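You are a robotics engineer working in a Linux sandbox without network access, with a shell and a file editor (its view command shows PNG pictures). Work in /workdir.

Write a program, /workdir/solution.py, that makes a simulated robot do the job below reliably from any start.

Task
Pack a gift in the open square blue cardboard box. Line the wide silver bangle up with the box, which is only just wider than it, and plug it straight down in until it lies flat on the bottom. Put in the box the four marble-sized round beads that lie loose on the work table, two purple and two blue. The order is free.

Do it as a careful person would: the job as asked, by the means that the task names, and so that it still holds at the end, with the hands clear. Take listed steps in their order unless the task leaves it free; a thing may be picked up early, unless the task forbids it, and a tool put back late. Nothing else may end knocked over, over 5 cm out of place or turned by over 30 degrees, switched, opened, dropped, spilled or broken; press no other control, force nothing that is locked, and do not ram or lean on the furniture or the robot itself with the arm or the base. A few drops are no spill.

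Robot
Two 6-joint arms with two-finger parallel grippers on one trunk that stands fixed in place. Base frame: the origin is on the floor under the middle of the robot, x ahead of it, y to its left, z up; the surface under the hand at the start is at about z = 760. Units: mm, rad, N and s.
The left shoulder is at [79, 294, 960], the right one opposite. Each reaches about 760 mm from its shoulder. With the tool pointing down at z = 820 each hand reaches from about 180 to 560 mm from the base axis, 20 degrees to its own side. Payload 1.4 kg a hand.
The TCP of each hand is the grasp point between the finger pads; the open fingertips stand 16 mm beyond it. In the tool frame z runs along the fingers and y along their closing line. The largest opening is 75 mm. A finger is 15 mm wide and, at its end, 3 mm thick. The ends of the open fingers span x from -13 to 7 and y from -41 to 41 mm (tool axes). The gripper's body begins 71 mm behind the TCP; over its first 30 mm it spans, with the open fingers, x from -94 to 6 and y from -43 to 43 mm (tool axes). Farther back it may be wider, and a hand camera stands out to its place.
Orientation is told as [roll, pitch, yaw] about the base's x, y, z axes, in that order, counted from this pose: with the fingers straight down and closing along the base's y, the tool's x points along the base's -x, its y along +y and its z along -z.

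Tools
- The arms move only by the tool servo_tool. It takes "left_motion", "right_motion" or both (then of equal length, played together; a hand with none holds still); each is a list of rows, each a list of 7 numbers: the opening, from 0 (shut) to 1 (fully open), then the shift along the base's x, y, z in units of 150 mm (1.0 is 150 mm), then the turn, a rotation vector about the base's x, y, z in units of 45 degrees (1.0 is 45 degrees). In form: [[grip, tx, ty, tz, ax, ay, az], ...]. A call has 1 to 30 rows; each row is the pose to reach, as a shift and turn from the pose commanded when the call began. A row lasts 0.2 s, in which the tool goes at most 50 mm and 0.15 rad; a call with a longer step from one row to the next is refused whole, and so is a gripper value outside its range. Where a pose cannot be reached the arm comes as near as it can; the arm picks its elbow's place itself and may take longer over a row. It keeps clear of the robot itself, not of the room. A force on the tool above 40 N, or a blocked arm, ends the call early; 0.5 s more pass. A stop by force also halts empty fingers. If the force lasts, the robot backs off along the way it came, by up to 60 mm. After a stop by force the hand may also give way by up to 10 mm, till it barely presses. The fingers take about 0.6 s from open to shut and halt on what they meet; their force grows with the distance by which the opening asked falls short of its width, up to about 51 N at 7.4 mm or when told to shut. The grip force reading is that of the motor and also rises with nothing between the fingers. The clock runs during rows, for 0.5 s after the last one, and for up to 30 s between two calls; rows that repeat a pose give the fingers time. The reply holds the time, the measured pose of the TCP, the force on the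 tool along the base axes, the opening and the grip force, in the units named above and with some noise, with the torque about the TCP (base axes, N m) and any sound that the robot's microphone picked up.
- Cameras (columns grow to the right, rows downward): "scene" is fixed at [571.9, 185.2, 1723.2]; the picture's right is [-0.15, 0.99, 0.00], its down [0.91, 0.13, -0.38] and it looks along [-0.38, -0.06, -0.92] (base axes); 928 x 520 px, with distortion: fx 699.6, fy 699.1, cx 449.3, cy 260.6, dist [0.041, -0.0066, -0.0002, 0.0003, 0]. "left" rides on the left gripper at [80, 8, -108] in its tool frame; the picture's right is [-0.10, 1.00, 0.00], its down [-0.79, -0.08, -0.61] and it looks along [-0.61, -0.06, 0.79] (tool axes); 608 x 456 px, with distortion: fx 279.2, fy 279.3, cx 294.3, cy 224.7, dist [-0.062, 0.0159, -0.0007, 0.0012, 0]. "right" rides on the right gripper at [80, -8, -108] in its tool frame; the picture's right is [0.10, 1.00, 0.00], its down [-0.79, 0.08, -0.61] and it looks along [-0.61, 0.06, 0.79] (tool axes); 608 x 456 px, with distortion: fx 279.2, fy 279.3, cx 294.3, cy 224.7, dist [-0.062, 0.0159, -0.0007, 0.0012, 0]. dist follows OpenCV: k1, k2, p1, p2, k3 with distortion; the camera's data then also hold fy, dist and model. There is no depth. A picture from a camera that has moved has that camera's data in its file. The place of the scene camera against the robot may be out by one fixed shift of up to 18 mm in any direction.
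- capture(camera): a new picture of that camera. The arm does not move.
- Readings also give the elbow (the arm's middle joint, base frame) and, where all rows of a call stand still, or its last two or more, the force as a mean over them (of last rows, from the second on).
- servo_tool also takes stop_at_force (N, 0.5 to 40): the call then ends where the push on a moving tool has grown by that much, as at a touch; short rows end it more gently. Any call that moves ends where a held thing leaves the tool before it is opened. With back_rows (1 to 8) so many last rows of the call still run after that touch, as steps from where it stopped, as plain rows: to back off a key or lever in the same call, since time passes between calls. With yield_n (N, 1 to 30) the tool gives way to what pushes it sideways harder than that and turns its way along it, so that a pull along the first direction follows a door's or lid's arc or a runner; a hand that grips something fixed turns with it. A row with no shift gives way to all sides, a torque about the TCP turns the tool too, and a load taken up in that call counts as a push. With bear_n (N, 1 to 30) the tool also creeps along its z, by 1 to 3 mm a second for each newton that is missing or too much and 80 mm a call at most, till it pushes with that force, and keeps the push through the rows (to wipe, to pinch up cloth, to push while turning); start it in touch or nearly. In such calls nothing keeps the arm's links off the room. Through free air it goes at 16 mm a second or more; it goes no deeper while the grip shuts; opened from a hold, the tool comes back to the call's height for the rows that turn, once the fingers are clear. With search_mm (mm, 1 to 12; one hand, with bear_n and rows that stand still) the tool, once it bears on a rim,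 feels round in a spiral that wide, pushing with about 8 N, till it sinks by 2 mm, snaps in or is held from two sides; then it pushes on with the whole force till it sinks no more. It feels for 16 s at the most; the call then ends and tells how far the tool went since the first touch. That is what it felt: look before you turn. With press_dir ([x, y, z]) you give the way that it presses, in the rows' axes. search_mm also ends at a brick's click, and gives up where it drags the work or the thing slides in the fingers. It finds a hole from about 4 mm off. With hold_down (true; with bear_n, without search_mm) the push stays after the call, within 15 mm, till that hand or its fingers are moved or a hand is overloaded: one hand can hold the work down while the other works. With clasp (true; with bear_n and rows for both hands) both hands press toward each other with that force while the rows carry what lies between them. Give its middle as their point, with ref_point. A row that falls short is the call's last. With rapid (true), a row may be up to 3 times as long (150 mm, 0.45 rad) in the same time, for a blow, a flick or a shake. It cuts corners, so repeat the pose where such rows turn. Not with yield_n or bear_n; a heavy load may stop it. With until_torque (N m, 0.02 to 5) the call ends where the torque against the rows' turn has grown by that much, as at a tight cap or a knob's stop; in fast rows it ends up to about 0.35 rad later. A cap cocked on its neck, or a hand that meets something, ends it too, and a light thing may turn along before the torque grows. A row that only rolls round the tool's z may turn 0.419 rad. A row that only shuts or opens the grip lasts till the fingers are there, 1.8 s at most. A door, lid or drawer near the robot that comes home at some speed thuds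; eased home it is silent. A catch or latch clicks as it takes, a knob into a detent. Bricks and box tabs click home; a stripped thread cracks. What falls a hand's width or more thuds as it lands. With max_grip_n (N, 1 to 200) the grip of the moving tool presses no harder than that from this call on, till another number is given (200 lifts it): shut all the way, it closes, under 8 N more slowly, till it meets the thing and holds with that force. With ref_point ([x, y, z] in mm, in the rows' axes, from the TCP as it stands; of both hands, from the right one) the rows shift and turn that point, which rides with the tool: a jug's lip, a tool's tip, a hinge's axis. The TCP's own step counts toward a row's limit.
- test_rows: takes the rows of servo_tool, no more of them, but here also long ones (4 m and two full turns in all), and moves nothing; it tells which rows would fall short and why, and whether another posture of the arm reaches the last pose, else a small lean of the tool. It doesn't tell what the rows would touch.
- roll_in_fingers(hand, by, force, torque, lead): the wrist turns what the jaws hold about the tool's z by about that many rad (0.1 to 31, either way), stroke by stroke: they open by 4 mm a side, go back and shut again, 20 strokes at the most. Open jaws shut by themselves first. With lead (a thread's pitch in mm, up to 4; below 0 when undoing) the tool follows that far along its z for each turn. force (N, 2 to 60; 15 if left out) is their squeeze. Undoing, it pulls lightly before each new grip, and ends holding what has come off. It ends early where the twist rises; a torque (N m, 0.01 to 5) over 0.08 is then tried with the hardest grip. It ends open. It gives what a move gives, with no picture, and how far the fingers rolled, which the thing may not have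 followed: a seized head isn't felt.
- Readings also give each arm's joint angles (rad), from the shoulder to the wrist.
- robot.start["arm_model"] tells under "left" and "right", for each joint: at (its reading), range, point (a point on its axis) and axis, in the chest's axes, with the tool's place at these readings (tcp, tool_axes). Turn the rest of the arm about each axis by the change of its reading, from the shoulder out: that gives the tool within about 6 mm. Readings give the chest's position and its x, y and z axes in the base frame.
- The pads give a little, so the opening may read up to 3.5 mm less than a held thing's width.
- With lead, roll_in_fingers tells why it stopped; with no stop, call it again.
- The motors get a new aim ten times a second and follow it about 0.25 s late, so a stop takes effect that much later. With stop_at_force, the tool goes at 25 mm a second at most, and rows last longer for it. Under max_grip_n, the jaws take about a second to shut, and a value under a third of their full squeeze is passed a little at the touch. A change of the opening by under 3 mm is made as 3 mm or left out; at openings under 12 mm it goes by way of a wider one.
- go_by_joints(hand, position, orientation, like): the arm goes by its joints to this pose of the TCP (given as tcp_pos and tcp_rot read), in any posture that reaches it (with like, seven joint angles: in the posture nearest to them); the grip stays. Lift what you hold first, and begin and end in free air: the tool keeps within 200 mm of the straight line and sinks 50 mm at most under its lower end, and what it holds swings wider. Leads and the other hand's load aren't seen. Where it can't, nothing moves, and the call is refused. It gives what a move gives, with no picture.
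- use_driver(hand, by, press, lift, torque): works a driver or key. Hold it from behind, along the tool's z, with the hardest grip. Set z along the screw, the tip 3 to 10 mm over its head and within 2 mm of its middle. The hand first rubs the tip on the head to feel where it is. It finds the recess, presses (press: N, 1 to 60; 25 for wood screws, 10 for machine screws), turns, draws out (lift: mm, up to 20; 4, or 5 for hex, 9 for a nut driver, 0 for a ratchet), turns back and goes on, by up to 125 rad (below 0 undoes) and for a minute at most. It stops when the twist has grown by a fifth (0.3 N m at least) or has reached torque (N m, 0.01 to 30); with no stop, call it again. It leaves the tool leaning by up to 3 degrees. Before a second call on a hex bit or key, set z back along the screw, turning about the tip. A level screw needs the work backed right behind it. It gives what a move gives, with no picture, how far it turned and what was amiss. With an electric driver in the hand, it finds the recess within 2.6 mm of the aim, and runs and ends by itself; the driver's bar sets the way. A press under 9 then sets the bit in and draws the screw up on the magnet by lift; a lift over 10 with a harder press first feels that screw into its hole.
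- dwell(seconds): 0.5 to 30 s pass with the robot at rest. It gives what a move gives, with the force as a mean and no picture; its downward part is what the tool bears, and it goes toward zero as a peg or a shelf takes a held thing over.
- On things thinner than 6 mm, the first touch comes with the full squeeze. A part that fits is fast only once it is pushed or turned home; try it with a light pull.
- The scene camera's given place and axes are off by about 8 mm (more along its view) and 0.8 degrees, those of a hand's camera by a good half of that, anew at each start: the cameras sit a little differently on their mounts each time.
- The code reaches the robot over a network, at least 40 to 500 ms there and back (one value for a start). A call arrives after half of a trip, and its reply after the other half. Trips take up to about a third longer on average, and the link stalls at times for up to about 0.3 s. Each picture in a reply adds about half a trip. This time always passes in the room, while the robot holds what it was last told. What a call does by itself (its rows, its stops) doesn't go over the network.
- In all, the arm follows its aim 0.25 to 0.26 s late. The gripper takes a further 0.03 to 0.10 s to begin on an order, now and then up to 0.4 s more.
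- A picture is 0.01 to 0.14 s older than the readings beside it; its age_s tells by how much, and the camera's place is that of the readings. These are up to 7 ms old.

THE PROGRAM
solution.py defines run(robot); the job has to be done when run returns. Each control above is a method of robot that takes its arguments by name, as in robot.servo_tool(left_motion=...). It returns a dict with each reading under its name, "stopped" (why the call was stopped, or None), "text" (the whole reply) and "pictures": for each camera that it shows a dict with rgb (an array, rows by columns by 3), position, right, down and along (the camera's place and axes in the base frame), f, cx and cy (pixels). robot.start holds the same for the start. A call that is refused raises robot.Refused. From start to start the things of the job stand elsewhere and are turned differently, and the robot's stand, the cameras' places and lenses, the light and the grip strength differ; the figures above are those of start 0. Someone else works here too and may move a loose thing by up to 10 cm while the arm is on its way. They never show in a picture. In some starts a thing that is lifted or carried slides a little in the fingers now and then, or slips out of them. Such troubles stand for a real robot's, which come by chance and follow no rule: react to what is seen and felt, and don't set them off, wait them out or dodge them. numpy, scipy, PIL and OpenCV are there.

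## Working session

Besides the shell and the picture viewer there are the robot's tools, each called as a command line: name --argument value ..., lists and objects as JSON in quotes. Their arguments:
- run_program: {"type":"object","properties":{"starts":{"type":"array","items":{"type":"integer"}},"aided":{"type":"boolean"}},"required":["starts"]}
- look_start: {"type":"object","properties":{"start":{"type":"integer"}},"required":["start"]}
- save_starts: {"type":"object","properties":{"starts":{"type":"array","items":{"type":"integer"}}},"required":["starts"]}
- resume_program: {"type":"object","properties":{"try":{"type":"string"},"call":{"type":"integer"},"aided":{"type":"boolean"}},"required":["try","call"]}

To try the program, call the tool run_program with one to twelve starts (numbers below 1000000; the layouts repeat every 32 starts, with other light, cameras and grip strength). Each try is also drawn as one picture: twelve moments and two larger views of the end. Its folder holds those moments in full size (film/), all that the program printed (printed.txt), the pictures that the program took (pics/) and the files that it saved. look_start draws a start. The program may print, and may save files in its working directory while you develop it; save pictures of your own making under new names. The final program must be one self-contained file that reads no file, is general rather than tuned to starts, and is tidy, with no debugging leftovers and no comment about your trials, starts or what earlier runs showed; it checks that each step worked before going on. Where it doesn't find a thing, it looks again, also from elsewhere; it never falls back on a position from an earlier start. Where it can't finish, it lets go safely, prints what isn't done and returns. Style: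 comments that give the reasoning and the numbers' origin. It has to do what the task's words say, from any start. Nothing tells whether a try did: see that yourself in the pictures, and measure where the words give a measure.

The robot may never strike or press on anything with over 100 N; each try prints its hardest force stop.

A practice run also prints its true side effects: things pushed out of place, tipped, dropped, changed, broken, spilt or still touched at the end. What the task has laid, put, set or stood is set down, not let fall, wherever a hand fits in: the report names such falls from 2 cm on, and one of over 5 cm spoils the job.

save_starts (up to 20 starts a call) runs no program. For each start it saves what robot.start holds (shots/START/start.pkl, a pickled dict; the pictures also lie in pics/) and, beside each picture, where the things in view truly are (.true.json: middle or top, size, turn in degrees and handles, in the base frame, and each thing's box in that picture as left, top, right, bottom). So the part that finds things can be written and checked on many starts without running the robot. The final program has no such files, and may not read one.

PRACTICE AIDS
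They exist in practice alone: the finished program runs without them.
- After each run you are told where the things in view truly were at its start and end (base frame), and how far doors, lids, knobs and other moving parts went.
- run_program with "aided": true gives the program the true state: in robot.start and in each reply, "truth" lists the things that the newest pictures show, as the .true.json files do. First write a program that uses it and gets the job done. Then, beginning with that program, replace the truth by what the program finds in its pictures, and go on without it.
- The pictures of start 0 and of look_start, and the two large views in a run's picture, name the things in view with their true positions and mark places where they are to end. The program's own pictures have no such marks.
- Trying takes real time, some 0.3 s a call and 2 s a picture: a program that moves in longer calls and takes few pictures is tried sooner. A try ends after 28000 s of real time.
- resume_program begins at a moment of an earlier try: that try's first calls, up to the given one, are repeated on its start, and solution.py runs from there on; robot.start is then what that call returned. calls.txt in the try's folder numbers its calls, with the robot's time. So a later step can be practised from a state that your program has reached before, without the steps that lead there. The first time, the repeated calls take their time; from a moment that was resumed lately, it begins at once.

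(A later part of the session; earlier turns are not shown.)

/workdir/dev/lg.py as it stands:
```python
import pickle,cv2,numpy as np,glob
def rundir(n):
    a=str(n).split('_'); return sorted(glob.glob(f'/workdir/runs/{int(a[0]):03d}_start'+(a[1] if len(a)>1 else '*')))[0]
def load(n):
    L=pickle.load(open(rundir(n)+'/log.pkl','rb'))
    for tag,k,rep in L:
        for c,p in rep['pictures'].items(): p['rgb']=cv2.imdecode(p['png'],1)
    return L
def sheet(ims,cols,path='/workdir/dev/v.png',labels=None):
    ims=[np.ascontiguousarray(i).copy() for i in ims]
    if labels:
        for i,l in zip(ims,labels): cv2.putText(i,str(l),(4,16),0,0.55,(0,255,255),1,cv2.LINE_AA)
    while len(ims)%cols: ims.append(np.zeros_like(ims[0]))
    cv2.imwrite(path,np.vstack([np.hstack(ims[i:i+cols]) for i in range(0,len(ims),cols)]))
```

```bash
cd /workdir/dev && cat p2_vision.py
```

```text
# ---------------------------------------------------------------------------------- pictures

def camera_axes(picture):
    return nearest_rotation(np.array([picture["right"], picture["down"], picture["along"]]).T)


GAMMA = 2.2


def chroma(rgb):
    """(log blue/red, log green/red): colour without brightness, so shadows drop out.
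    The 4 grey levels that are added calm the grain in dark places."""
    log = np.log(rgb + 4.0)
    return np.stack([log[..., 2] - log[..., 0], log[..., 1] - log[..., 0]], -1)


class View:
    """A picture with its lens, the camera's pose in the base frame and the table's height."""

    def __init__(self, picture, place=None, axes=None, table=TABLE_Z):
        self.image = np.asarray(picture["rgb"], np.float32)
        self.light = (self.image / 255) ** GAMMA          # a lens mixes light, not grey levels
        self.covered = np.zeros(self.image.shape[:2], np.uint8)
        self.place = np.array(picture["position"] if place is None else place, float)
        self.axes = camera_axes(picture) if axes is None else axes
        self.table = table
        self.focal = np.array([picture["f"], picture.get("fy", picture["f"])], float)
        self.centre = np.array([picture["cx"], picture["cy"]], float)
        self.dist = np.array(picture.get("dist", np.zeros(5)), float)
        self.size = np.array(self.image.shape[1::-1])
        self.table_tint = self._table_tint()
        self.tint = chroma(cv2.GaussianBlur(self.image, (0, 0), 0.8)) - self.table_tint

    def _table_tint(self):
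        """The table fills most of the work area, so its colour serves as the white balance.
        The darker half of the samples is left out: that is where the gripper is."""
        grid = np.mgrid[300:620:8, -450:450:8].reshape(2, -1).T
        pixels = self.pixel(np.c_[grid, np.full(len(grid), self.table)])
        pixels = pixels[self.shows(pixels)]
        colours = self.sample(pixels) if len(pixels) > 50 else self.image[::8, ::8].reshape(-1, 3)
        light = colours.sum(1)
        return np.median(chroma(colours[light >= np.median(light)]), 0)

    def lens(self, points):
        """Pixels of points given in the camera's axes (OpenCV's distortion model)."""
        depth = np.maximum(points[..., 2], 1e-3)
        x, y = np.clip(points[..., 0] / depth, -2, 2), np.clip(points[..., 1] / depth, -2, 2)
        k1, k2, p1, p2, k3 = self.dist
        r2 = x * x + y * y
        radial = 1 + r2 * (k1 + r2 * (k2 + r2 * k3))
        return np.stack([x * radial + 2 * p1 * x * y + p2 * (r2 + 2 * x * x),
                         y * radial + p1 * (r2 + 2 * y * y) + 2 * p2 * x * y], -1) * self.focal + self.centre

    def pixel(self, points):
        return self.lens((np.asarray(points, float) - self.place) @ self.axes)

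    def rays(self, pixels):
        """Unit directions in the base frame."""
        matrix = np.array([[self.focal[0], 0, self.centre[0]], [0, self.focal[1], self.centre[1]], [0, 0, 1]])
        flat = cv2.undistortPointsIter(np.asarray(pixels, float).reshape(-1, 1, 2), matrix, self.dist,
                                       None, None, (cv2.TERM_CRITERIA_COUNT, 20, 0))[:, 0]
        return unit(np.c_[flat, np.ones(len(flat))]) @ self.axes.T

    def on_level(self, pixel, height):
        """Where a pixel's ray meets the level `height` over the table; None if it never does."""
        ray = self.rays(pixel)[0]
        if ray[2] > -0.1:
            return None
        return self.place + ray * (self.table + height - self.place[2]) / ray[2]

    def shows(self, pixels, margin=3):
        """Which pixels are in the picture and not covered by the hand or by what it holds."""
        column, row = np.moveaxis(np.clip(np.round(pixels), 0, self.size - 1).astype(int), -1, 0)
        return np.all((pixels >= margin) & (pixels <= self.size - 1 - margin), -1) & (self.covered[row, column] == 0)

    def cover(self, points, margin):
        """Marks the convex hull of these points, and `margin` pixels round it, as covered."""
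        hull = cv2.convexHull(np.round(self.pixel(points)).astype(np.int32))
        cv2.fillConvexPoly(self.covered, hull, 1)
        cv2.polylines(self.covered, [hull], True, 1, 2 * margin + 1)

    def sample(self, pixels, image=None):
        image = self.image if image is None else image
        where = [pixels[..., 1], pixels[..., 0]]
        if image.ndim == 2:
            return map_coordinates(image, where, order=1, mode="nearest")
        return np.stack([map_coordinates(image[..., c], where, order=1, mode="nearest")
                         for c in range(image.shape[2])], -1)

    def scale(self, point):
        """Pixels per mm at a point."""
        return self.focal[0] / max((point - self.place) @ self.axes[:, 2], 1.0)


# Colours against the table's: the box is bluer and greener; both kinds of bead are far bluer
# than green, which neither the box (about +0.3) nor the grey gripper (+0.15) is.
def is_teal(tint):
    return (tint[..., 0] > 0.42) & (tint[..., 1] > 0.26) & (tint[..., 0] - tint[..., 1] < 0.48)


def is_bead_coloured(tint):
    return tint[..., 0] - tint[..., 1] > 0.52


def is_plain(tint):
    """Table, its shadows, or bare metal: on the way from the table's beige to grey."""
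    return (np.abs(tint[..., 0] - 0.05) < 0.28) & (np.abs(tint[..., 1] - 0.42 * tint[..., 0]) < 0.08)


def is_not_blue(tint):
    return tint[..., 0] < 0.2


def blobs(mask, smallest):
    """(centre, area, pixels) of each connected patch of a mask."""
    count, labels, stats, centres = cv2.connectedComponentsWithStats(mask.astype(np.uint8))
    for i in range(1, count):
        x, y, width, height, area = stats[i]
        if area >= smallest:
            rows, columns = np.nonzero(labels[y:y + height, x:x + width] == i)
            yield centres[i], area, np.c_[columns + x, rows + y]


def robust(miss):
    """Residuals whose squares give Cauchy's loss, so that stray points hardly count."""
    return np.sign(miss) * np.sqrt(np.log1p(miss ** 2))


def box_edge(view, inside, outside):
    """The rim is much bluer than the table.  The walls' foot hardly is, as the table's own
    light falls on it, but it is far darker than a shadow."""
    bluer = chroma(inside)[..., 0] - chroma(outside)[..., 0]
    darker = (outside[..., 0] + 4) / (inside[..., 0] + 4)
    return is_not_blue(chroma(outside) - view.table_tint) & ((bluer > 0.35) | (bluer > 0.06) & (darker > 1.8))


def bead_edge(view, inside, outside):
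    return is_bead_coloured(chroma(inside) - view.table_tint) & ~is_bead_coloured(chroma(outside) - view.table_tint)


def finger_edge(view, inside, outside):
    return outside.mean(-1) > 1.3 * inside.mean(-1) + 5


def trace_outline(view, pixels, outward, reach, is_edge):
    """Looks up to `reach` pixels to both sides of a guessed outline for the true one.

    The outline is where the light is half way between that of its two sides; blur does not
    shift that point.  Returns the outline's pixels, and which of them are good."""
    step, side = 0.25, 8                                  # the sides are judged 2 px off
    offsets = np.arange(-reach - 3, reach + 3 + step / 2, step)
    light = gaussian_filter1d(view.sample(pixels[:, None] + outward[:, None] * offsets[:, None], view.light), 1, axis=1)
    colours = 255 * light ** (1 / GAMMA)
    fits = is_edge(view, colours[:, 4:-4 - 2 * side], colours[:, 4 + 2 * side:-4])
    jump = np.linalg.norm(colours[:, 8 + side:-side] - colours[:, side:-8 - side], axis=2) * fits
    found, good = pixels.copy(), np.zeros(len(pixels), bool)
    for i in np.nonzero(jump.max(1) > 0)[0]:
        j = int(np.argmax(jump[i])) + 4 + side
        inner = light[i, j - side - 2:j - side + 1].mean(0)
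        outer = light[i, j + side + 2:j + side + 5].mean(0)
        share = (light[i, j - side:j + side + 1] - outer) @ (inner - outer) / np.sum((inner - outer) ** 2)
        crossings = np.nonzero((share[:-1] >= 0.5) & (share[1:] < 0.5))[0]
        if len(crossings) == 1:
            k = crossings[0]
            found[i] += outward[i] * (offsets[j - side + k] + step * (share[k] - 0.5) / (share[k] - share[k + 1]))
            good[i] = True
    return found, good & view.shows(found)


# A finger's outline as its hand's camera sees it: down the outer edge, across the end, and up
# the far edge of the gripping face.  Tool axes; y counts from the gripping face outward.
FINGER_OUTLINE = np.array([[7.6, 18.2, -38], [7.4, 12.5, -24], [7.3, 7.5, -11.4], [7.1, 5.05, 3], [7, 2.9, 16],
                           [7, 0, 16], [-4.6, 0, 16], [-21.8, 0.2, -4], [-38, 1.5, -22]])


def finger_outline(width):
    """Points about 2 mm apart along both fingers' outlines, the way that the outline runs at
    each, and the side (+1 or -1) of the finger."""
    points, ways, sides = [], [], []
    for side in (-1, 1):
        corners = (FINGER_OUTLINE + [0, width / 2, 0]) * [1, side, 1]
        for a, b in zip(corners, corners[1:]):
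            count = max(2, int(np.linalg.norm(b - a) / 2))
            points.append(a + np.outer((np.arange(count) + 1) / (count + 1), b - a))
            ways.append(np.tile(unit(b - a), (count, 1)))
            sides += [side] * count
    return np.vstack(points), np.vstack(ways), np.array(sides)


def fit_mount(picture, width, place, axes):
    """Where a hand's camera really sits in its tool frame, from the outline of the fingers.
    `place` and `axes` are its nominal mount.  Returns the mount and the share of the outline
    that was seen."""
    view = View(picture)
    view.place, view.axes = place, axes
    points, ways, sides = finger_outline(width)
    pixels = view.pixel(points)
    along = unit(view.pixel(points + ways) - pixels)
    normals = along[:, ::-1] * [1, -1] * -sides[:, None]
    # First the shift, within 12 mm, that best lays the outline on dark-to-light edges.
    shifts = np.mgrid[-12:12.1:1, -12:12.1:1, -12:12.1:3].reshape(3, -1).T @ axes.T
    trial = view.pixel(points[::2] - shifts[:, None])
    grey = cv2.GaussianBlur(np.log(view.image.mean(2) + 8), (0, 0), 1.2)
    rise = view.sample(trial + 2 * normals[::2], grey) - view.sample(trial - 2 * normals[::2], grey)
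    x = np.r_[shifts[np.argmax(np.tanh(rise / 0.4).sum(1))], 0, 0, 0]

    def outline(x):
        return view.lens((points - place - x[:3]) @ turn(x[3:]) @ axes)

    for reach in (4, 2, 1):
        found, good = trace_outline(view, outline(x), normals, reach, finger_edge)

        def misfit(x):
            miss = np.sum((outline(x) - found) * normals, 1)[good]
            return np.r_[robust(miss / (0.25 * reach)) / 3, x[:3] / 4, x[3:] / (0.3 * DEG)]

        x = least_squares(misfit, x, x_scale=[1] * 3 + [0.005] * 3, method="lm").x
    close = good & (np.abs(np.sum((outline(x) - found) * normals, 1)) < 0.6)
    return place + x[:3], turn(x[3:]) @ axes, min(close[sides > 0].mean(), close[sides < 0].mean())


# A box: the middle of its underside, its axes, and how many pixels of its outline were seen.
Box = namedtuple("Box", "place axes seen")
BOX_CORNERS = np.array([[x * BOX_HALF, y * BOX_HALF, z] for z in (0, BOX_HEIGHT)
                        for x, y in ((-1, -1), (1, -1), (1, 1), (-1, 1))])


def box_outline(view, place, axes):
    """Points along the box's outline (in its own axes), their pixels and outward normals."""
    corners = view.pixel(BOX_CORNERS @ axes.T + place)
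    hull = cv2.convexHull(corners.astype(np.float32), returnPoints=False)[:, 0]
    points, normals = [np.zeros((0, 3))], [np.zeros((0, 2))]
    for a, b in zip(hull, np.roll(hull, -1)):
        along = corners[b] - corners[a]
        length = np.linalg.norm(along)
        if 8 < length < 1000:
            share = np.linspace(3 / length, 1 - 3 / length, int(length / 2))[:, None]
            normal = np.array([along[1], -along[0]]) / length
            points.append(BOX_CORNERS[a] * (1 - share) + BOX_CORNERS[b] * share)
            normals.append(np.tile(normal * np.sign(normal @ (corners[a] - corners.mean(0))), (len(share), 1)))
    points = np.vstack(points)
    return points, view.pixel(points @ axes.T + place), np.vstack(normals)


def fit_box(view, place, axes, tilt_spread, height_spread, search=8.0, least_seen=0.75):
    """Fits the box's outline, starting up to `search` mm off.  The spreads tell how far it may
    seem to lean and to be off the table, which is how far the camera's pose may be wrong."""
    first = max(3.0, search * view.scale(place))
    for reach in (first, max(3.0, first / 2), 3.0, 1.5, 1.5):
        points, pixels, normals = box_outline(view, place, axes)
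        found, good = trace_outline(view, pixels, normals, round(reach), box_edge)
        if good.sum() < 20:
            return None
        noise = max(0.25, reach / 6)

        def misfit(x):
            new_place, new_axes = place + x[3:], turn(x[:3]) @ axes
            miss = np.sum((view.pixel(points[good] @ new_axes.T + new_place) - found[good]) * normals[good], 1)
            # Neighbouring points err alike, so about twelve of them count as one measurement.
            return np.r_[robust(miss / noise) / 3.5, new_axes[:2, 2] / tilt_spread,
                         (new_place[2] - view.table) / height_spread, x[3:] / 50]

        x = least_squares(misfit, np.zeros(6), x_scale=[0.01] * 3 + [1] * 3, method="lm").x
        place, axes = place + x[3:], turn(x[:3]) @ axes
    miss = np.sum((view.pixel(points @ axes.T + place) - found) * normals, 1)
    close = good & (np.abs(miss) < 1.0)
    # Edges that face all ways pin the box down; one or two alone would not.
    spread = np.linalg.eigvalsh(np.cov(normals[close].T))[0] if close.sum() > 10 else 0.0
    seen = close.sum() / max(view.shows(found).sum(), 1)
    if close.mean() < 0.3 or seen < least_seen or spread < 0.04:
        return None
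    return Box(place, axes, seen)


def find_box(view, tilt_spread, height_spread, least_seen=0.75):
    """The box anywhere in the picture, or None."""
    mask = cv2.morphologyEx(is_teal(view.tint).astype(np.uint8), cv2.MORPH_OPEN, np.ones((3, 3)))
    mask = cv2.morphologyEx(mask, cv2.MORPH_CLOSE, np.ones((7, 7)))
    for centre, area, pixels in sorted(blobs(mask, 200), key=lambda blob: -blob[1])[:3]:
        middle = view.on_level(centre, BOX_HEIGHT / 2)
        if middle is None or not in_work_area(middle) or area < 0.2 * (2 * BOX_HALF * view.scale(middle)) ** 2:
            continue
        place = middle - UP * BOX_HEIGHT / 2
        # Start from the turn whose outline reaches as far as the patch does in all directions.
        ways = np.array([np.cos(np.arange(24) * 15 * DEG), np.sin(np.arange(24) * 15 * DEG)])
        extent = (pixels @ ways).max(0)
        turns = [turn(UP * yaw) for yaw in np.arange(0, 90, 5) * DEG]
        turns.sort(key=lambda axes: np.abs((view.pixel(BOX_CORNERS @ axes.T + place) @ ways).max(0) - extent).sum())
        for axes in turns[:6:5]:
            box = fit_box(view, place, axes, tilt_spread, height_spread, 12.0, least_seen)
            if box:
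                return box
    return None


# A bead: its middle as the table's height gives it, and as its size in the picture gives it.
Bead = namedtuple("Bead", "place by_size seen")


def fit_bead(view, centre, distance):
    """Fits a ball's outline, which is a cone of rays.  Returns its axis, the distance that the
    cone's width gives, and the share of the outline that was seen."""
    axis, sine = view.rays(centre)[0], BEAD_RADIUS / distance
    angles = np.arange(48) * np.pi / 24
    for reach in (max(2, round(0.4 * sine * view.focal[0])), 2, 1):
        across = unit(np.cross(axis, view.axes[:, 1]))
        cone = axis * np.sqrt(1 - sine ** 2) + sine * (np.outer(np.cos(angles), across)
                                                       + np.outer(np.sin(angles), np.cross(axis, across)))
        pixels = view.pixel(view.place + cone)
        found, good = trace_outline(view, pixels, unit(pixels - pixels.mean(0)), reach, bead_edge)
        if good.sum() < 14:
            return None
        rays, weight = view.rays(found), good.astype(float)
        for _ in range(6):
            # On the cone, ray . axis / cos(half angle) = 1: linear in the scaled axis.
            scaled = np.linalg.lstsq(rays * weight[:, None], weight, rcond=None)[0]
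            axis, half = unit(scaled), np.arccos(np.clip(1 / np.linalg.norm(scaled), 0.9, 1))
            miss = (np.arccos(np.clip(rays @ axis, -1, 1)) - half) * view.focal[0]
            weight = good / np.sqrt(1 + (miss / 0.3) ** 4)
        sine = max(np.sin(half), 1e-3)
    return axis, BEAD_RADIUS / sine, np.mean(good & (np.abs(miss) < 0.6))


def find_beads(view, height=BEAD_RADIUS, least_seen=0.6):
    """All blue or purple balls of the beads' size whose middles are `height` over the table."""
    mask = cv2.morphologyEx(is_bead_coloured(view.tint).astype(np.uint8), cv2.MORPH_CLOSE, np.ones((3, 3)))
    beads = []
    for centre, area, pixels in blobs(mask, 20):
        place = view.on_level(centre, height)
        if place is None or not in_work_area(place):
            continue
        radius = BEAD_RADIUS * view.scale(place)
        count = area / (np.pi * radius ** 2)
        if not 0.3 < count < 5:
            continue
        # Beads that touch make one patch: try its parts too.
        starts = [centre]
        for parts in range(2, min(BEAD_COUNT, int(count + 1.7)) + 1):
            starts += list(split(pixels, parts))
        for start in starts:
            fit = fit_bead(view, start, np.linalg.norm(place - view.place))
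            if fit is None or fit[2] < least_seen or fit[0][2] > -0.1:
                continue
            axis, distance, seen = fit
            on_table = (view.table + height - view.place[2]) / axis[2]
            # The other beads on the bench are half this size.
            if 0.75 < distance / on_table < 1.3:
                bead = Bead(view.place + axis * on_table, view.place + axis * distance, seen)
                if all(gap(bead.place, other.place) > BEAD_RADIUS for other in beads):
                    beads.append(bead)
    return beads


def split(pixels, parts):
    """Middles of `parts` compact pieces of a patch (k-means from far-apart seeds)."""
    seeds = [pixels[np.argmax(np.linalg.norm(pixels - pixels.mean(0), axis=1))]]
    while len(seeds) < parts:
        seeds.append(pixels[np.argmax(np.min([np.linalg.norm(pixels - s, axis=1) for s in seeds], 0))])
    seeds = np.array(seeds, float)
    for _ in range(6):
        owner = np.argmin(np.linalg.norm(pixels[:, None] - seeds, axis=2), 1)
        seeds = np.array([pixels[owner == k].mean(0) if (owner == k).any() else seeds[k] for k in range(parts)])
    return seeds


# The bangle: the middle of its top rim, its axis, and the share of the rim that was seen.
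Ring = namedtuple("Ring", "place axis seen")


def circle(place, axis, radius, count=120):
    angles = np.arange(count) * 2 * np.pi / count
    first = unit(np.cross(axis, [0.0, 1.0, 0.0]))
    return place + radius * (np.outer(np.cos(angles), first) + np.outer(np.sin(angles), np.cross(axis, first)))


def rim_candidates(view):
    """The bangle's sides mirror the table and hardly show, but its top mirrors the room as a
    thin light or dark line.  In a map of the level of that top, this looks for circles along
    which such a line runs.  Each line counts the same however strong it is, so that clutter
    with a few hard edges loses against a faint whole circle."""
    grid = np.stack(np.mgrid[WORK_X[0] - 40:WORK_X[1] + 40, WORK_Y[0] - 40:WORK_Y[1] + 40], -1)
    pixels = view.pixel(np.dstack([grid, np.full(grid.shape[:2], view.table + BANGLE_HEIGHT)]))
    grey = np.log(view.image.mean(2) + 12)
    level = cv2.remap(grey, pixels.astype(np.float32), None, cv2.INTER_LINEAR, borderMode=cv2.BORDER_REPLICATE)
    level = cv2.GaussianBlur(level, (0, 0), 1.3)
    xx, yy, xy = (cv2.Sobel(level, -1, dx, dy, ksize=3) / 4 for dx, dy in ((0, 2), (2, 0), (1, 1)))
    # The line's direction as a doubled angle, the same for light and dark lines.
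    plain = cv2.erode(is_plain(view.tint).astype(np.uint8), np.ones((5, 5)))
    usable = view.shows(pixels) * cv2.remap(plain, pixels.astype(np.float32), None, cv2.INTER_NEAREST)
    gain = np.sign(xx + yy) * usable / (np.hypot(xx - yy, 2 * xy) + 0.008)
    cosine, sine = ((xx - yy) * gain).astype(np.float32), (2 * xy * gain).astype(np.float32)
    kx, ky = np.mgrid[-42:43, -42:43]
    doubled = 2 * np.arctan2(ky, kx)
    score = np.zeros(level.shape, np.float32)
    for radius in BANGLE_RIM + np.array([-2.0, 0.0, 2.0]):    # the camera's height is uncertain
        band = np.exp(-0.5 * ((np.hypot(kx, ky) - radius) / 1.3) ** 2)
        band /= band.sum()
        score = np.maximum(score, cv2.filter2D(cosine, -1, band * np.cos(doubled), borderType=cv2.BORDER_CONSTANT)
                           + cv2.filter2D(sine, -1, band * np.sin(doubled), borderType=cv2.BORDER_CONSTANT))
    for _ in range(3):
        i, j = np.unravel_index(np.argmax(score), score.shape)
        yield np.r_[grid[i, j], view.table + BANGLE_HEIGHT], float(score[i, j])
        score[max(0, i - 25):i + 25, max(0, j - 25):j + 25] = 0


def fit_rim(view, place, axis, tilt_spread, place_spread, search=4.0):
    """Fits a circle to the line along the bangle's top, starting up to `search` mm off.  The
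    spreads tell how far the start is to be trusted (for its place: along x, y and z)."""
    grey = np.log(view.image.mean(2) + 12)
    start_place, start_axis = place, axis
    scale = view.scale(place)
    width = max(1.0, 1.0 * scale)                         # half the line's width, in pixels
    for reach in (search * scale, 2.0 * scale, 1.5 * scale, 1.5 * scale):
        pixels = view.pixel(circle(place, axis, BANGLE_RIM))
        along = unit(np.roll(pixels, 1, 0) - np.roll(pixels, -1, 0))
        normals = along[:, ::-1] * [1, -1]
        offsets = np.arange(-reach - 4 * width, reach + 4 * width, 0.25)
        profile = view.sample(pixels[:, None] + normals[:, None] * offsets[:, None], grey)
        # How far a place stands out from both its sides: a line does, a mere edge does not.
        shift = int(round(2 * width / 0.25))
        smooth = gaussian_filter1d(profile, 1.0 * width, axis=1)
        rise, fall = smooth - np.roll(smooth, shift, 1), smooth - np.roll(smooth, -shift, 1)
        line = np.minimum(np.abs(rise), np.abs(fall)) * (rise * fall > 0)
        line = gaussian_filter1d(line ** 2, 2.5 * width, axis=1) * (np.abs(offsets) <= reach)
        good = (line.max(1) > 0.03 ** 2) & view.shows(pixels)
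        found = pixels + normals * offsets[np.argmax(line, 1)][:, None]
        if good.sum() < 25:
            return None
        noise = max(0.5, reach / 5)

        def miss_of(x):
            ring = (circle(place, axis, BANGLE_RIM) - place) @ turn([x[3], x[4], 0]).T + place + x[:3]
            return np.sum((view.pixel(ring) - found) * normals, 1)

        def misfit(x):
            return np.r_[robust(miss_of(x)[good] / noise) / 2.5, (place + x[:3] - start_place) / place_spread,
                         (turn([x[3], x[4], 0]) @ axis - start_axis) / tilt_spread]

        x = least_squares(misfit, np.zeros(5), x_scale=[1, 1, 1, 0.02, 0.02], method="lm").x
        close = good & (np.abs(miss_of(x)) < max(0.8, 0.6 * scale))
        seen = np.mean(close * np.minimum(np.sqrt(line.max(1)) / 0.4, 1.0))      # faint stretches count less
        place, axis = place + x[:3], turn([x[3], x[4], 0]) @ axis
    return Ring(place, axis, seen)


def best_rim(view, starts, tilt_spread, place_spread, axis=UP):
    rings = [fit_rim(view, place, axis, tilt_spread, np.array(place_spread)) for place in starts]
    return max((ring for ring in rings if ring), key=lambda ring: ring.seen, default=None)


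def find_bangle(view, least_score, near, within):
    """The bangle where it lies flat on the table, at most `within` mm from `near`, or None.
    The shadow along its foot is a circle too, and seems nearer: so fits also start beyond."""
    for place, score in rim_candidates(view):
        if score > least_score and in_work_area(place) and gap(place, near) < within:
            away = unit((place - view.place) * [1, 1, 0])
            return best_rim(view, [place + away * step for step in (0, 6, 12, 18)], 1.5 * DEG, (20.0, 20.0, 12.0))
    return None
```

```bash
cd /workdir/dev && cat trace.py only_bangle.py mk.sh tt.py show.py; ls ../runs | tail -20
```

```text
# ---- dev tracing
import pickle as _pk, time as _tm
np.set_printoptions(precision=1, suppress=True, linewidth=200)
_LOG = []
_OUT = []
def _say(*a):
    _OUT.append(' '.join(str(x) for x in a))
_print = print
def print(*a):
    _say('##', *a); _print(*a)
class _Robot:
    def __init__(s, r):
        s._r = r; s.start = r.start; s.Refused = r.Refused; s.n = 0; s.last = r.start; s.truth = None
        _LOG.append(('start', _pack(r.start)))
    def __getattr__(s, name):
        def call(**k):
            rep = getattr(s._r, name)(**k); s.n += 1
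            if name != 'test_rows': _LOG.append((name, s.n, {a: b for a, b in k.items()}, _pack(rep)))
            if name == 'servo_tool': s.last = rep
            if name == 'test_rows': _say(f'[{s.n}] test', rep['text'][:150])
            if name == 'capture':
                _say(f'[{s.n}] capture', k['camera']); rep['pictures'][k['camera']]['n'] = s.n; s.truth = rep.get('truth')
            return rep
        return call
def _pack(rep):
    rep = dict(rep)
    rep['pictures'] = {c: {k: v for k, v in p.items() if k != 'rgb'} for c, p in rep.get('pictures', {}).items()}
    return rep
_VIEWS = []
_vinit = View.__init__
def _view_init(s, picture, *a, **k):
    _vinit(s, picture, *a, **k); s.n = picture.get('n', 0); s.pic = {k: v for k, v in picture.items() if k != 'rgb'}; s.found = []; s.info = {}
    _VIEWS.append(s)
    for v in _VIEWS[:-6]: v.image = v.light = v.tint = None
View.__init__ = _view_init
def _wrap(name):
    f = globals()[name]
    def g(view, *a, **k):
        t = _tm.process_time(); _wrap.depth += 1
        try: r = f(view, *a, **k)
        finally: _wrap.depth -= 1
        if _wrap.depth == 0:
            for x in (r if isinstance(r, list) else [r]):
                if x is not None: view.found.append((type(x).__name__, tuple(x)))
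            def d(x):
                if x is None: return 'None'
                if isinstance(x, Box): return f'Box {x.place} yaw {np.degrees(np.arctan2(x.axes[1,0],x.axes[0,0]))%90:.1f} lean {x.axes[:2,2]/DEG} {x.seen:.2f}'
                if isinstance(x, Ring): return f'Ring {x.place} lean {x.axis[:2]/DEG} {x.seen:.2f}'
                return f'Bead {x.place} {x.by_size} {x.seen:.2f}'
            _say(f'     {name}', ' | '.join(d(x) for x in (r if isinstance(r, list) else [r])), f'({_tm.process_time()-t:.1f}s)')
        return r
    globals()[name] = g
_wrap.depth = 0
for _n in ('fit_box', 'find_box', 'fit_rim', 'best_rim', 'find_bangle', 'find_beads'): _wrap(_n)
_aview = Arm.view
def _arm_view(s, picture):
    v = _aview(s, picture); v.info = dict(side=s.side, place=s.place, axes=s.axes, width=s.width, mount=s.mount, lean=s.lean, joints=s.joints); return v
Arm.view = _arm_view
_move, _open = Arm.move, Arm.set_opening
def _arm_move(s, place, axes, speed, **k):
    d = place - s.place; r = _move(s, place, axes, speed, **k); L = s.robot.last
    _say(f'[{s.robot.n}] t={L["t"]:.0f} {s.side[0]} to', place, 'rpy', Rotation.from_matrix(axes @ TOOL_DOWN).as_euler('xyz') / DEG, 'd', d, 'err', s.place - place, turn_vector(s.axes @ axes.T) / DEG, 'F', L[s.side + '_force'], 'w', s.width, (r or '')[:200], L.get('sound', ''))
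    return r
def _arm_open(s, opening, **k):
    p = s.place; _open(s, opening, **k); L = s.robot.last
    _say(f'[{s.robot.n}] t={L["t"]:.0f} {s.side[0]} opening {opening:.0f} -> {s.width} force', L[s.side + '_grasp_force'], 'moved', s.place - p, 'F', L[s.side + '_force'], L['stopped'] or '', L.get('sound', ''))
Arm.move, Arm.set_opening = _arm_move, _arm_open
_run = run
def run(robot):
    try: _run(_Robot(robot))
    except Exception:
        import traceback; _say(traceback.format_exc()); _print(traceback.format_exc()[-600:])
    finally:
        open('trace.txt', 'w').write('\n'.join(_OUT) + '\n')
        _pk.dump(dict(log=_LOG, views=[dict(n=v.n, pic=v.pic, place=v.place, axes=v.axes, table=v.table, found=v.found, info=v.info, covered=cv2.imencode('.png', v.covered)[1]) for v in _VIEWS if v.found or v.info or v.size[0] > 700]), open('trace.pkl', 'wb'))

def run(robot):
    job = Job(robot)
    for _ in range(5):
        try:
            job.step()
            if job.seated: break
        except Setback as setback:
            print(setback)
            job.back_off()
    job.survey()
#!/bin/bash
cd /workdir/dev
if [ "$1" = final ]; then cat p1_head.py p2_vision.py p3_arm.py p4_job.py > ../solution.py; else cat p1_head.py p2_vision.py p3_arm.py p4_job.py $1 trace.py > ../solution.py; fi
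python3 -m py_compile ../solution.py && wc -l ../solution.py; python3 -m pyflakes ../solution.py 2>/dev/null | head
"""tt.py run lo hi [words]: compact trace with truth"""
import sys,pickle,re,numpy as np
from lg import rundir
d=rundir(sys.argv[1]); lo,hi=int(sys.argv[2]),int(sys.argv[3]); words=(sys.argv[4] if len(sys.argv)>4 else 'bangle,gift').split(',')
T={e[1]:e[3].get('truth') or [] for e in pickle.load(open(d+'/trace.pkl','rb'))['log'][1:] if e[0]=='capture'}
n=0; out=[]
for l in open(d+'/trace.txt'):
    l=l.rstrip(); m=re.match(r'\[(\d+)\]',l)
    if m: n=int(m.group(1))
    if not lo<=n<=hi or 'test every' in l: continue
    l=re.sub(r' \(\d\.\ds\)','',l); l=re.sub(r'(?<=\d)\. ',' ',l); l=re.sub(r'(?<=\d)\.\]',']',l); l=re.sub(r' +',' ',l).replace('[ ','[').replace(' ]',']')
    l=re.sub(r'stopped in row \d+ \(\w+ hand\): ','STOP ',l)
    if 'capture' in l: l=l.replace('capture ','')+' TRUE '+' '.join('%s(%d,%d,%d/%d)'%(t['name'].split()[-1][:3],*t['centre'],t.get('tilt',0)) for t in T.get(n,[]) if any(w in t['name'] for w in words) and 'centre' in t)
    if ' to [' in l: l=re.sub(r' d \[.*?\] err',' err',l); l=re.sub(r'(err \[.*?\]) \[.*?\]',r'\1',l)
    if l.startswith(' ') and out: out[-1]+=' |'+re.sub(r'(fit_|find_|best_)\w+ ','',l)
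    else: out.append(l)
print('\n'.join(o[:300] for o in out))
"""show.py run n1 n2 ... [-r raw] [-z zoom x0 y0 x1 y1]: pictures with overlays"""
import sys,pickle,glob
from lg import sheet,rundir
exec(open('/workdir/dev/p1_head.py').read()+open('/workdir/dev/p2_vision.py').read())
def views(run):
    d=rundir(run); T=pickle.load(open(d+'/trace.pkl','rb')); out={}
    F=dict(zip([e[1] for e in T['log'] if e[0]=='capture'],sorted(glob.glob(d+'/pics/*.png'))[3:]))
    for v in T['views']:
        if v['n']==0: continue
        v['file']=F[v['n']]; out[v['n']]=v
    return out,T['log']
def picture(v): return dict(v['pic'],rgb=cv2.imread(v['file'])[...,::-1].copy())
def make(v,cover=True):
    w=View(picture(v),v['place'],v['axes'],v['table'])
    if cover: w.covered=cv2.imdecode(v['covered'],0)
    return w
def draw(w,found,crop=None,z=1.,cover=False,gamma=.7):
    x0,y0,x1,y1=crop or (0,0,*w.size)
    im=(255*(w.image[...,::-1]/255)**gamma).astype(np.uint8)
    if cover: im[cv2.morphologyEx(w.covered,cv2.MORPH_GRADIENT,np.ones((2,2)))>0]=(255,255,0)
    im=cv2.resize(np.ascontiguousarray(im[y0:y1,x0:x1]),None,fx=z,fy=z,interpolation=cv2.INTER_CUBIC)
    def dots(uv,c):
        for q in (uv-[x0,y0]+.5)*z-.5:
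            if np.abs(q).max()<5000: cv2.circle(im,tuple(np.round(q*16).astype(int)),12,c,-1,cv2.LINE_AA,4)
    for k,x in found:
        if k=='Box': dots(box_outline(w,x[0],x[1])[1][::3],(0,0,255))
        if k=='Ring': dots(w.pixel(circle(x[0],x[1],BANGLE_RIM,60)),(0,255,0))
        if k=='Bead': dots(w.pixel(circle(x[1],unit(x[1]-w.place),8,16)),(0,255,255))
    return im
if __name__=='__main__':
    a=sys.argv[1:]; raw='-r' in a; cov='-c' in a; a=[x for x in a if x not in('-r','-c')]; crop=None; z=1.; cols=None
    if '-n' in a: i=a.index('-n'); cols=int(a[i+1]); a=a[:i]+a[i+2:]
    if '-z' in a: i=a.index('-z'); z=float(a[i+1]); crop=tuple(map(int,a[i+2:i+6])); a=a[:i]
    V,_=views(a[0]); ns=list(map(int,a[1:]))
    ims=[draw(make(V[n]),[] if raw else V[n]['found'],crop,z,cov) for n in ns]
    H,W=max(i.shape[0] for i in ims),max(i.shape[1] for i in ims)
    ims=[cv2.copyMakeBorder(i,0,H-i.shape[0],0,W-i.shape[1],0) for i in ims]
    sheet(ims,cols or min(len(ims),max(1,1700//W)),labels=ns)
002_start0
003_start4
004_start1
005_start0
006_start0
007_start0
008_start0
008_start3
009_start0
010_start0
011_start0
011_start1
012_start0
012_start1
012_start2
012_start3
```

```bash
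cd /workdir/dev && python3 tt.py 12_1 8 80; echo; python3 tt.py 12_2 8 60
```

```text
[8] t=17 l opening 75 -> 74.9 force 0.1 moved [0 -0.1 0.1] F [-2.6, 3.8, -1.0]
[9] t=18 l to [417.1 57.4 846.6] rpy [0 -15 -34.2] err [0.5 0.5 0.4] F [-0.8, -0.5, 1.2] w 74.9
[10] left TRUE ban(380,260,769/0) box(414,48,773/0) | Box [418 58.4 756] yaw 87.4 lean [-0.3 0.2] 1.00
[12] t=22 l to [378 269.2 820.5] rpy [0 0 -5.5] err [-0.9 -0.4 -2.2] F [-3.2, -0.1, 1.9] w 74.9
[13] left TRUE ban(380,260,769/0) box(414,48,773/0) | Ring [377.8 263.1 772.6] lean [-0.8 -0.5] 0.27
[14] t=24 l to [375.3 263.4 801.6] rpy [0 0 -5.5] err [-0.4 1.3 -0.1] F [-0.4, 1.0, 1.7] w 74.9
[15] left TRUE ban(380,260,769/0) box(414,48,773/0) | Ring [378.4 261.4 772.1] lean [-1.1 -0.4] 0.29
[16] t=26 l opening 26 -> 26.3 force 0.0 moved [-0.8 -0.4 -1.8] F [0.9, 0.1, 0.7]
[17] t=28 l to [375.9 261.7 776.1] rpy [0 0 -5.5] err [0.1 -0.3 0.2] F [-0.4, 0.3, 2.3] w 26.3
[18] t=29 l to [375.9 261.7 762.1] rpy [0 0 -5.5] err [-0.1 0.3 9.4] F [-1.1, 0.1, 8.1] w 26.3
[20] left TRUE ban(380,260,769/0) box(414,48,773/0) | Ring [377 261.5 773.7] lean [0.1 -0.3] 0.21
[21] t=32 l to [374.5 261.7 777.7] rpy [0 0 -5.5] err [-0.2 -0.3 -0.4] F [2.0, 0.6, -3.1] w 26.3
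[22] left TRUE ban(380,260,769/0) box(414,48,773/0) | Ring [376.8 261.2 773.6] lean [0.3 -0.2] 0.22
[23] t=38 l opening 75 -> 50.2 force 0.1 moved [0.9 -0.3 1.2] F [1.2, -0.2, -2.9]
[24] left TRUE ban(381,260,769/0) box(414,48,773/0) | Ring [377.8 260.6 773.8] lean [-0.4 -0] 0.13
[25] t=40 l to [375.3 261.1 818.5] rpy [0 0 -5.5] err [-0.5 -0.4 -2.5] F [1.1, 1.1, -4.4] w 50.2
[26] t=44 l to [415.6 60.3 818.8] rpy [0 0 -34] err [0.2 0.2 -1.8] F [-8.0, 5.1, -1.1] w 50.2
[27] left TRUE ban(418,50,807/0) box(414,48,773/0) | Ring [417.7 58.9 812] lean [-0.4 -0.8] 0.24 | Box [414.9 57.8 755.7] yaw 87.3 lean [-0.1 -0.6] 0.99
[28] t=45 l to [412.9 58.9 813.5] rpy [0 0 -34] err [0.2 -0.9 -0.4] F [2.9, -1.0, 0.7] w 50.4
[29] left TRUE ban(415,48,803/1) box(414,48,773/0) | Ring [415.1 56.3 808.1] lean [-0.6 -0.3] 0.24 | Box [415 57.3 755.5] yaw 87.3 lean [0.1 -0.4] 1.00
[30] t=47 l to [413.2 58.6 810.2] rpy [0 0 -34] err [0.2 0.2 -1.4] F [-9.4, 7.2, -0.6] w 50.4
[31] left TRUE ban(416,48,799/1) box(414,48,773/0) | Ring [415.4 57.2 803.6] lean [-0.3 -0.4] 0.26 | Box [414.4 57.4 755.3] yaw 87.3 lean [0.1 -0.3] 1.00
[32] t=49 l to [413.3 58.8 793] rpy [-0.2 -0.2 -34.1] err [1.7 -0.4 10.6] F [1.5, -1.1, 4.9] w 50.4
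[33] left TRUE ban(417,48,794/1) box(414,48,773/0) | Ring [417.2 56.8 798.3] lean [-1.6 0.9] 0.30 | Box [415.4 56.7 754.4] yaw 87.3 lean [-0.2 0.2] 1.00
[34] t=51 l to [415 58.4 813.6] rpy [0 0 -34] err [-0.9 -0.2 -2.2] F [-10.7, 8.5, -1.4] w 50.4
[35] left TRUE ban(418,48,801/1) box(415,48,780/1) | Ring [416.1 56.8 806.1] lean [-1.5 1.1] 0.31 | Box [414.3 56.9 762.6] yaw 87.3 lean [0.5 -0.1] 0.99 | Box [414.3 56.9 762.6] yaw 87.3 lean [0.5 -0.1] 0.99
[36] t=55 l to [412.5 58.5 747.2] rpy [0 0 -34] err [1.6 0.5 54] F [-0.7, 1.5, 19.3] w 50.4
[37] t=57 l opening 34 -> 34.3 force 0.0 moved [-1.9 2.5 -22.8] F [0.5, -0.3, 0.2] STOP the force on the tool passed its limit at 61 N (the readings are from after the stop); the commanded pose is now the measured one
[38] t=59 l to [412.1 61.6 817.9] rpy [0.7 0.6 -33.8] err [2.7 -2.4 31] F [0.9, -0.8, -2.1] w 34.3
[39] t=60 l to [412.1 61.6 817.9] rpy [0.7 0.6 -33.8] err [1.8 2.4 5.9] F [5.4, -4.2, 1.1] w 34.3
[40] t=61 l to [412.1 61.6 817.9] rpy [0.7 0.6 -33.8] err [-1 0.9 2.6] F [-4.9, 3.9, 1.0] w 34.3
[41] t=63 l opening 75 -> 74.9 force 0.1 moved [1.5 -0.6 -2.6] F [2.5, -0.6, 1.3]
[42] t=65 l to [414.5 57.1 844.9] rpy [-0 -15 -34.4] err [0.8 0.6 2.1] F [8.0, -6.0, -0.1] w 74.9
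[43] left TRUE ban(415,49,776/1) box(415,48,773/0) | Box [417.8 56.2 756.5] yaw 87.5 lean [-0.3 1.2] 1.00 | Ring [417 57.4 782.2] lean [0.4 1.2] 0.79
[44] t=69 l to [240 515 950] rpy [0 0 50] err [1 0.6 2.4] F [-2.1, -4.1, -1.7] w 74.9
[45] scene TRUE ban(415,49,776/1) box(415,48,773/0) | Box [417.2 40.5 754.9] yaw 85.8 lean [-0.1 0.1] 0.98 | Bead [314 -303 768] [314.3 -302.4 768.8] 0.77 | Bead [297.9 -240.2 768] [296.1 -242.8 764.6] 0.85 | Bead [289.8 -135.5 768] [279.8 -147 749.4] 0.92 | Bead [275.4 380.1 768] [272.2 380.3 762.2

[8] t=18 l opening 75 -> 75.1 force 0.1 moved [-0.3 -0.1 -0.5] F [-5.2, 4.1, -0.3]
[9] t=19 l to [498 -8.4 855.3] rpy [0 -20 -35.2] err [-0.8 -0.9 -3.5] F [10.1, -8.5, 1.2] w 75.1
[10] left TRUE ban(484,127,769/0) box(496,6,773/0) | Box [493.4 -6.6 765] yaw 70.7 lean [0.6 0.2] 0.93
[12] t=22 l to [482.2 116.9 849.1] rpy [0 -15 -23.5] err [-1.4 -0.1 -0.9] F [6.0, -2.6, 0.9] w 75.1
[13] left TRUE ban(484,127,769/0) box(496,6,773/0) | Ring [483.1 119.6 780.7] lean [-0.6 -0.3] 0.32
[14] t=25 l to [481.2 120.4 811] rpy [0 -15 -23.5] err [-0.3 -0.5 2.4] F [-0.2, -1.1, 0.9] w 75.1
[15] left TRUE ban(484,127,769/0) box(496,6,773/0) | Ring [483.5 119.4 779] lean [-1.1 -0.1] 0.34
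[16] t=27 l opening 26 -> 26.1 force 0.0 moved [0.3 -0.2 -0] F [1.2, 0.2, 0.8]
[17] t=29 l to [481.6 120.2 784.2] rpy [0 -15 -23.5] err [-0.4 -0.5 1.5] F [-1.3, 0.2, 2.4] w 26.1
[18] t=30 l to [481.6 120.2 770.2] rpy [0 -15 -23.5] err [-1.3 -0.2 8.8] F [-0.7, -0.4, 5.5] w 26.1
[20] left TRUE ban(484,127,769/0) box(496,6,773/0) | Ring [482.7 118.9 780.9] lean [-0.2 -0.2] 0.22
[21] t=33 l to [480.8 119.7 786.1] rpy [0 -15 -23.5] err [-0.9 0.9 -2] F [-1.7, -0.8, -1.9] w 26.1
[22] left TRUE ban(484,127,769/0) box(496,6,773/0) | Ring [483.6 119.4 780.9] lean [-0.2 -0.2] 0.21
[23] t=39 l opening 75 -> 49.6 force 0.2 moved [-0.1 -0.5 0.1] F [-0.6, -0.1, -2.0]
[24] left TRUE ban(484,127,769/0) box(496,6,773/0) | Ring [482 118.9 780.9] lean [0.4 -0.2] 0.17
[25] t=42 l to [479.8 120.1 824.3] rpy [0 -15 -23.5] err [-4.4 1 -5.9] F [0.7, 0.1, -4.1] w 49.6
[26] t=43 l to [479.8 120.1 824.3] rpy [0 -15 -23.5] err [2.6 -0 0.5] F [5.0, -1.1, -2.2] w 49.6
[27] t=46 l to [492.4 -4.7 826.6] rpy [0 -15 -35.2] err [2.1 1.9 1.1] F [-8.4, 6.1, -1.3] w 49.6
[28] left TRUE ban(498,9,810/0) box(496,6,773/0) | Ring [496.5 -4.3 824] lean [0.1 -0.1] 0.12 | Box [496.1 -7.2 765.3] yaw 70.8 lean [-0 -0.8] 0.79
[29] t=48 l to [494.1 -6.5 822.6] rpy [0 -15 -35.2] err [1.9 1.7 0.3] F [-6.0, 5.5, -0.9] w 49.6
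[30] left TRUE ban(498,8,805/1) box(496,6,773/0) | Ring [498 -6.4 818.6] lean [0.7 -0.4] 0.12 | Box [497.5 -8.9 764.9] yaw 71.4 lean [-0.6 -1] 0.95
[31] t=49 l to [495 -8.4 819.5] rpy [0 -15 -35.2] err [0.3 0.3 1.1] F [-8.0, 7.1, -1.4] w 49.6
[32] left TRUE ban(497,5,802/2) box(496,6,773/0) | Ring [497.2 -9.8 813.2] lean [0 -0.9] 0.08 | Box [496.8 -9.1 766.1] yaw 71.1 lean [0.4 -0] 0.94
[33] t=52 l to [495.3 -8.1 806.7] rpy [0.1 -15.4 -35.5] err [2.1 -1.8 6.5] F [-3.8, 3.0, 1.5] w 49.6
[34] left TRUE ban(501,3,795/2) box(496,6,773/0) | Ring [499.4 -11.7 806.5] lean [-0.3 -0.1] 0.13 | Box [496.2 -9.4 765.7] yaw 71.0 lean [-0 0.4] 0.91
[35] t=54 l to [497.4 -9.9 823.2] rpy [0 -15 -35.2] err [0.9 1.5 1.1] F [-6.2, 3.5, -1.8] w 49.9
[36] left TRUE ban(499,4,805/2) box(496,6,773/0) | Ring [500.3 -9.9 820.6] lean [-0.1 0.7] 0.12 | Box [499 -8.6 766.8] yaw 71.3 lean [-0.3 0.5] 0.95 | Box [499 -8.6 766.8] yaw 71.3 lean [-0.3 0.4] 0.95
[37] t=56 l to [495.2 -7.6 828.1] rpy [0 -15 -35.2] err [-1.6 0.5 -5.2] F [6.6, -3.9, -1.8] w 49.9
[38] t=57 l to [495.2 -7.6 828.1] rpy [0 -15 -35.2] err [0.2 0.9 0.8] F [-1.0, 1.2, -3.8] w 49.9
[39] left TRUE ban(496,5,809/2) box(496,6,773/0) | Ring [497.4 -8.2 824.7] lean [0.8 -0] 0.12 | Box [498.8 -8.4 767.8] yaw 71.3 lean [-0 -0] 0.96
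[40] t=59 l to [496.8 -6.9 825] rpy [0 -15 -35.2] err [1.9 0.5 -0.3] F [-5.9, 4.0, -0.2] w 49.9
[41] left TRUE ban(499,5,806/2) box(496,6,773/0) | Ring [500.7 -7.9 820.9] lean [-0.3 0.5] 0.12 | Box [499.4 -7.7 766.5] yaw 71.4 lean [-0.3 0.4] 0.95
[42] t=61 l to [497.1 -5.7 820] rpy [0 -15 -35.2] err [0.4 -1 1.8] F [4.7, -3.0, -2.0] w 49.9
[43] left TRUE ban(498,4,802/2) box(496,6,773/0) | Ring [499.5 -8.2 817.9] lean [0.2 0.2] 0.12 | Box [498.5 -7.3 767.1] yaw 71.4 lean [0.2 0] 0.93
[44] t=62 l to [496.8 -5.8 819.1] rpy [0 -15 -35.2] err [0.5 -0.5 0.3] F [5.3, -3.7, -0.5] w 49.9
[45] left TRUE ban(498,5,800/2) box(496,6,773/0) | Ring [499.2 -7.8 815.5] lean [-0.1 0.1] 0.12 | Box [498.7 -7.1 767] yaw 71.4 lean [0.1 0] 0.95
[46] t=65 l to [497.3 -6.3 798.9] rpy [0.3 -15.1 -35.2] err [3.5 -2.9 13.5] F [3.5, -3.4, 5.2] w 49.9
[47] left TRUE ban(502,2,795/2) box(497,5,775/3) | Ring [502.8 -10.9 806.8] lean [-1 1.2] 0.14 | Box [498.4 -8.4 766.8] yaw 71.5 lean [2.4 -0.3] 0.93
[48] t=67 l to [500.8 -9.3 822.4] rpy [0 -15 -35.2] err [0.7 0.1 2.1] F [-7.2, 4.3, -2.8] w 49.9
[49] left TRUE ban(501,2,805/2) box(495,5,785/4) | Ring [503.4 -10.7 819.3] lean [-0.9 1.1] 0.15 | Box [498.4 -8.2 778.9] yaw 71.7 lean [2.6 0] 0.86 | Box [498.4 -8.2 778.9] yaw 71.7 lean [2.6 0] 0.86
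[50] t=69 l to [496.9 -5.4 830.2] rpy [0 -15 -35.2] err [-1.1 0.7 -3.2] F [11.4, -8.5, -1.1] w 49.9
[51] left TRUE ban(495,6,806/2) box(489,9,787/5) | Ring [497.7 -6.2 821.7] lean [0.2 0.6] 0.14 | Box [492.2 -3.2 782.1] yaw 71.8 lean [2.5 -0.6] 0.88
[52] t=72 l to [492.2 -2.1 841.6] rpy [0 -15 -35.2] err [1.3 -1.7 0.1] F [-0.3, -0.6, -1.2] w 49.9
[53] left TRUE ban(491,7,821/2) box(485,10,801/6) | Ring [495.4 -5.4 836.7] lean [-0.1 -0.5] 0.20 | Box [490.7 -2.8 796.3] yaw 71.2 lean [2.7 0.3] 0.94
[54] t=74 l to [490.9 -1 852.1] rpy [0 -15 -35.2] err [0.8 -1.3 4.7] F [-7.3, 4.2, -2.0] w 49.9
[55] left TRUE ban(484,8,835/5) box(477,11,816/9) | Ring [493.6 -3.9 851.6] lean [0.1 -1] 0.24 | Box [488.9 -1.5 811.3] yaw 71.0 lean [2.8 0.4] 0.99
[56] t=76 l to [489.1 0.3 864.7] rpy [0 -15 -35.2] err [0.1 -0.5 -3] F [4.8, -3.4, -1.2] w 49.9
[57] left TRUE ban(474,11,839/8) box(466,14,820/12) | Ring [491.1 -1.7 856.5] lean [0.4 -1.5] 0.24 | Box [486 0.8 816.3] yaw 71.1 lean [3.1 0.3] 0.99
[58] t=78 l to [486.5 2.6 867.6] rpy [0 -15 -35.2] err [-6.7 3.4 -20.6] F [1.4, -0.6, -0.9] w 49.9
[59] left TRUE ban(466,17,829/12) box(456,20,810/16) | Ring [481.7 4.4 841.7] lean [1.2 -1.8] 0.25 | None | Box [476.2 7.6 802.6] yaw 72.2 lean [2.1 -1.3] 0.90
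[60] t=80 l to [475.8 8.2 865.4] rpy [0 -15 -35.2] err [2.1 -2.1 -14.6] F [8.1, -6.2, -0.8] w 49.9
```

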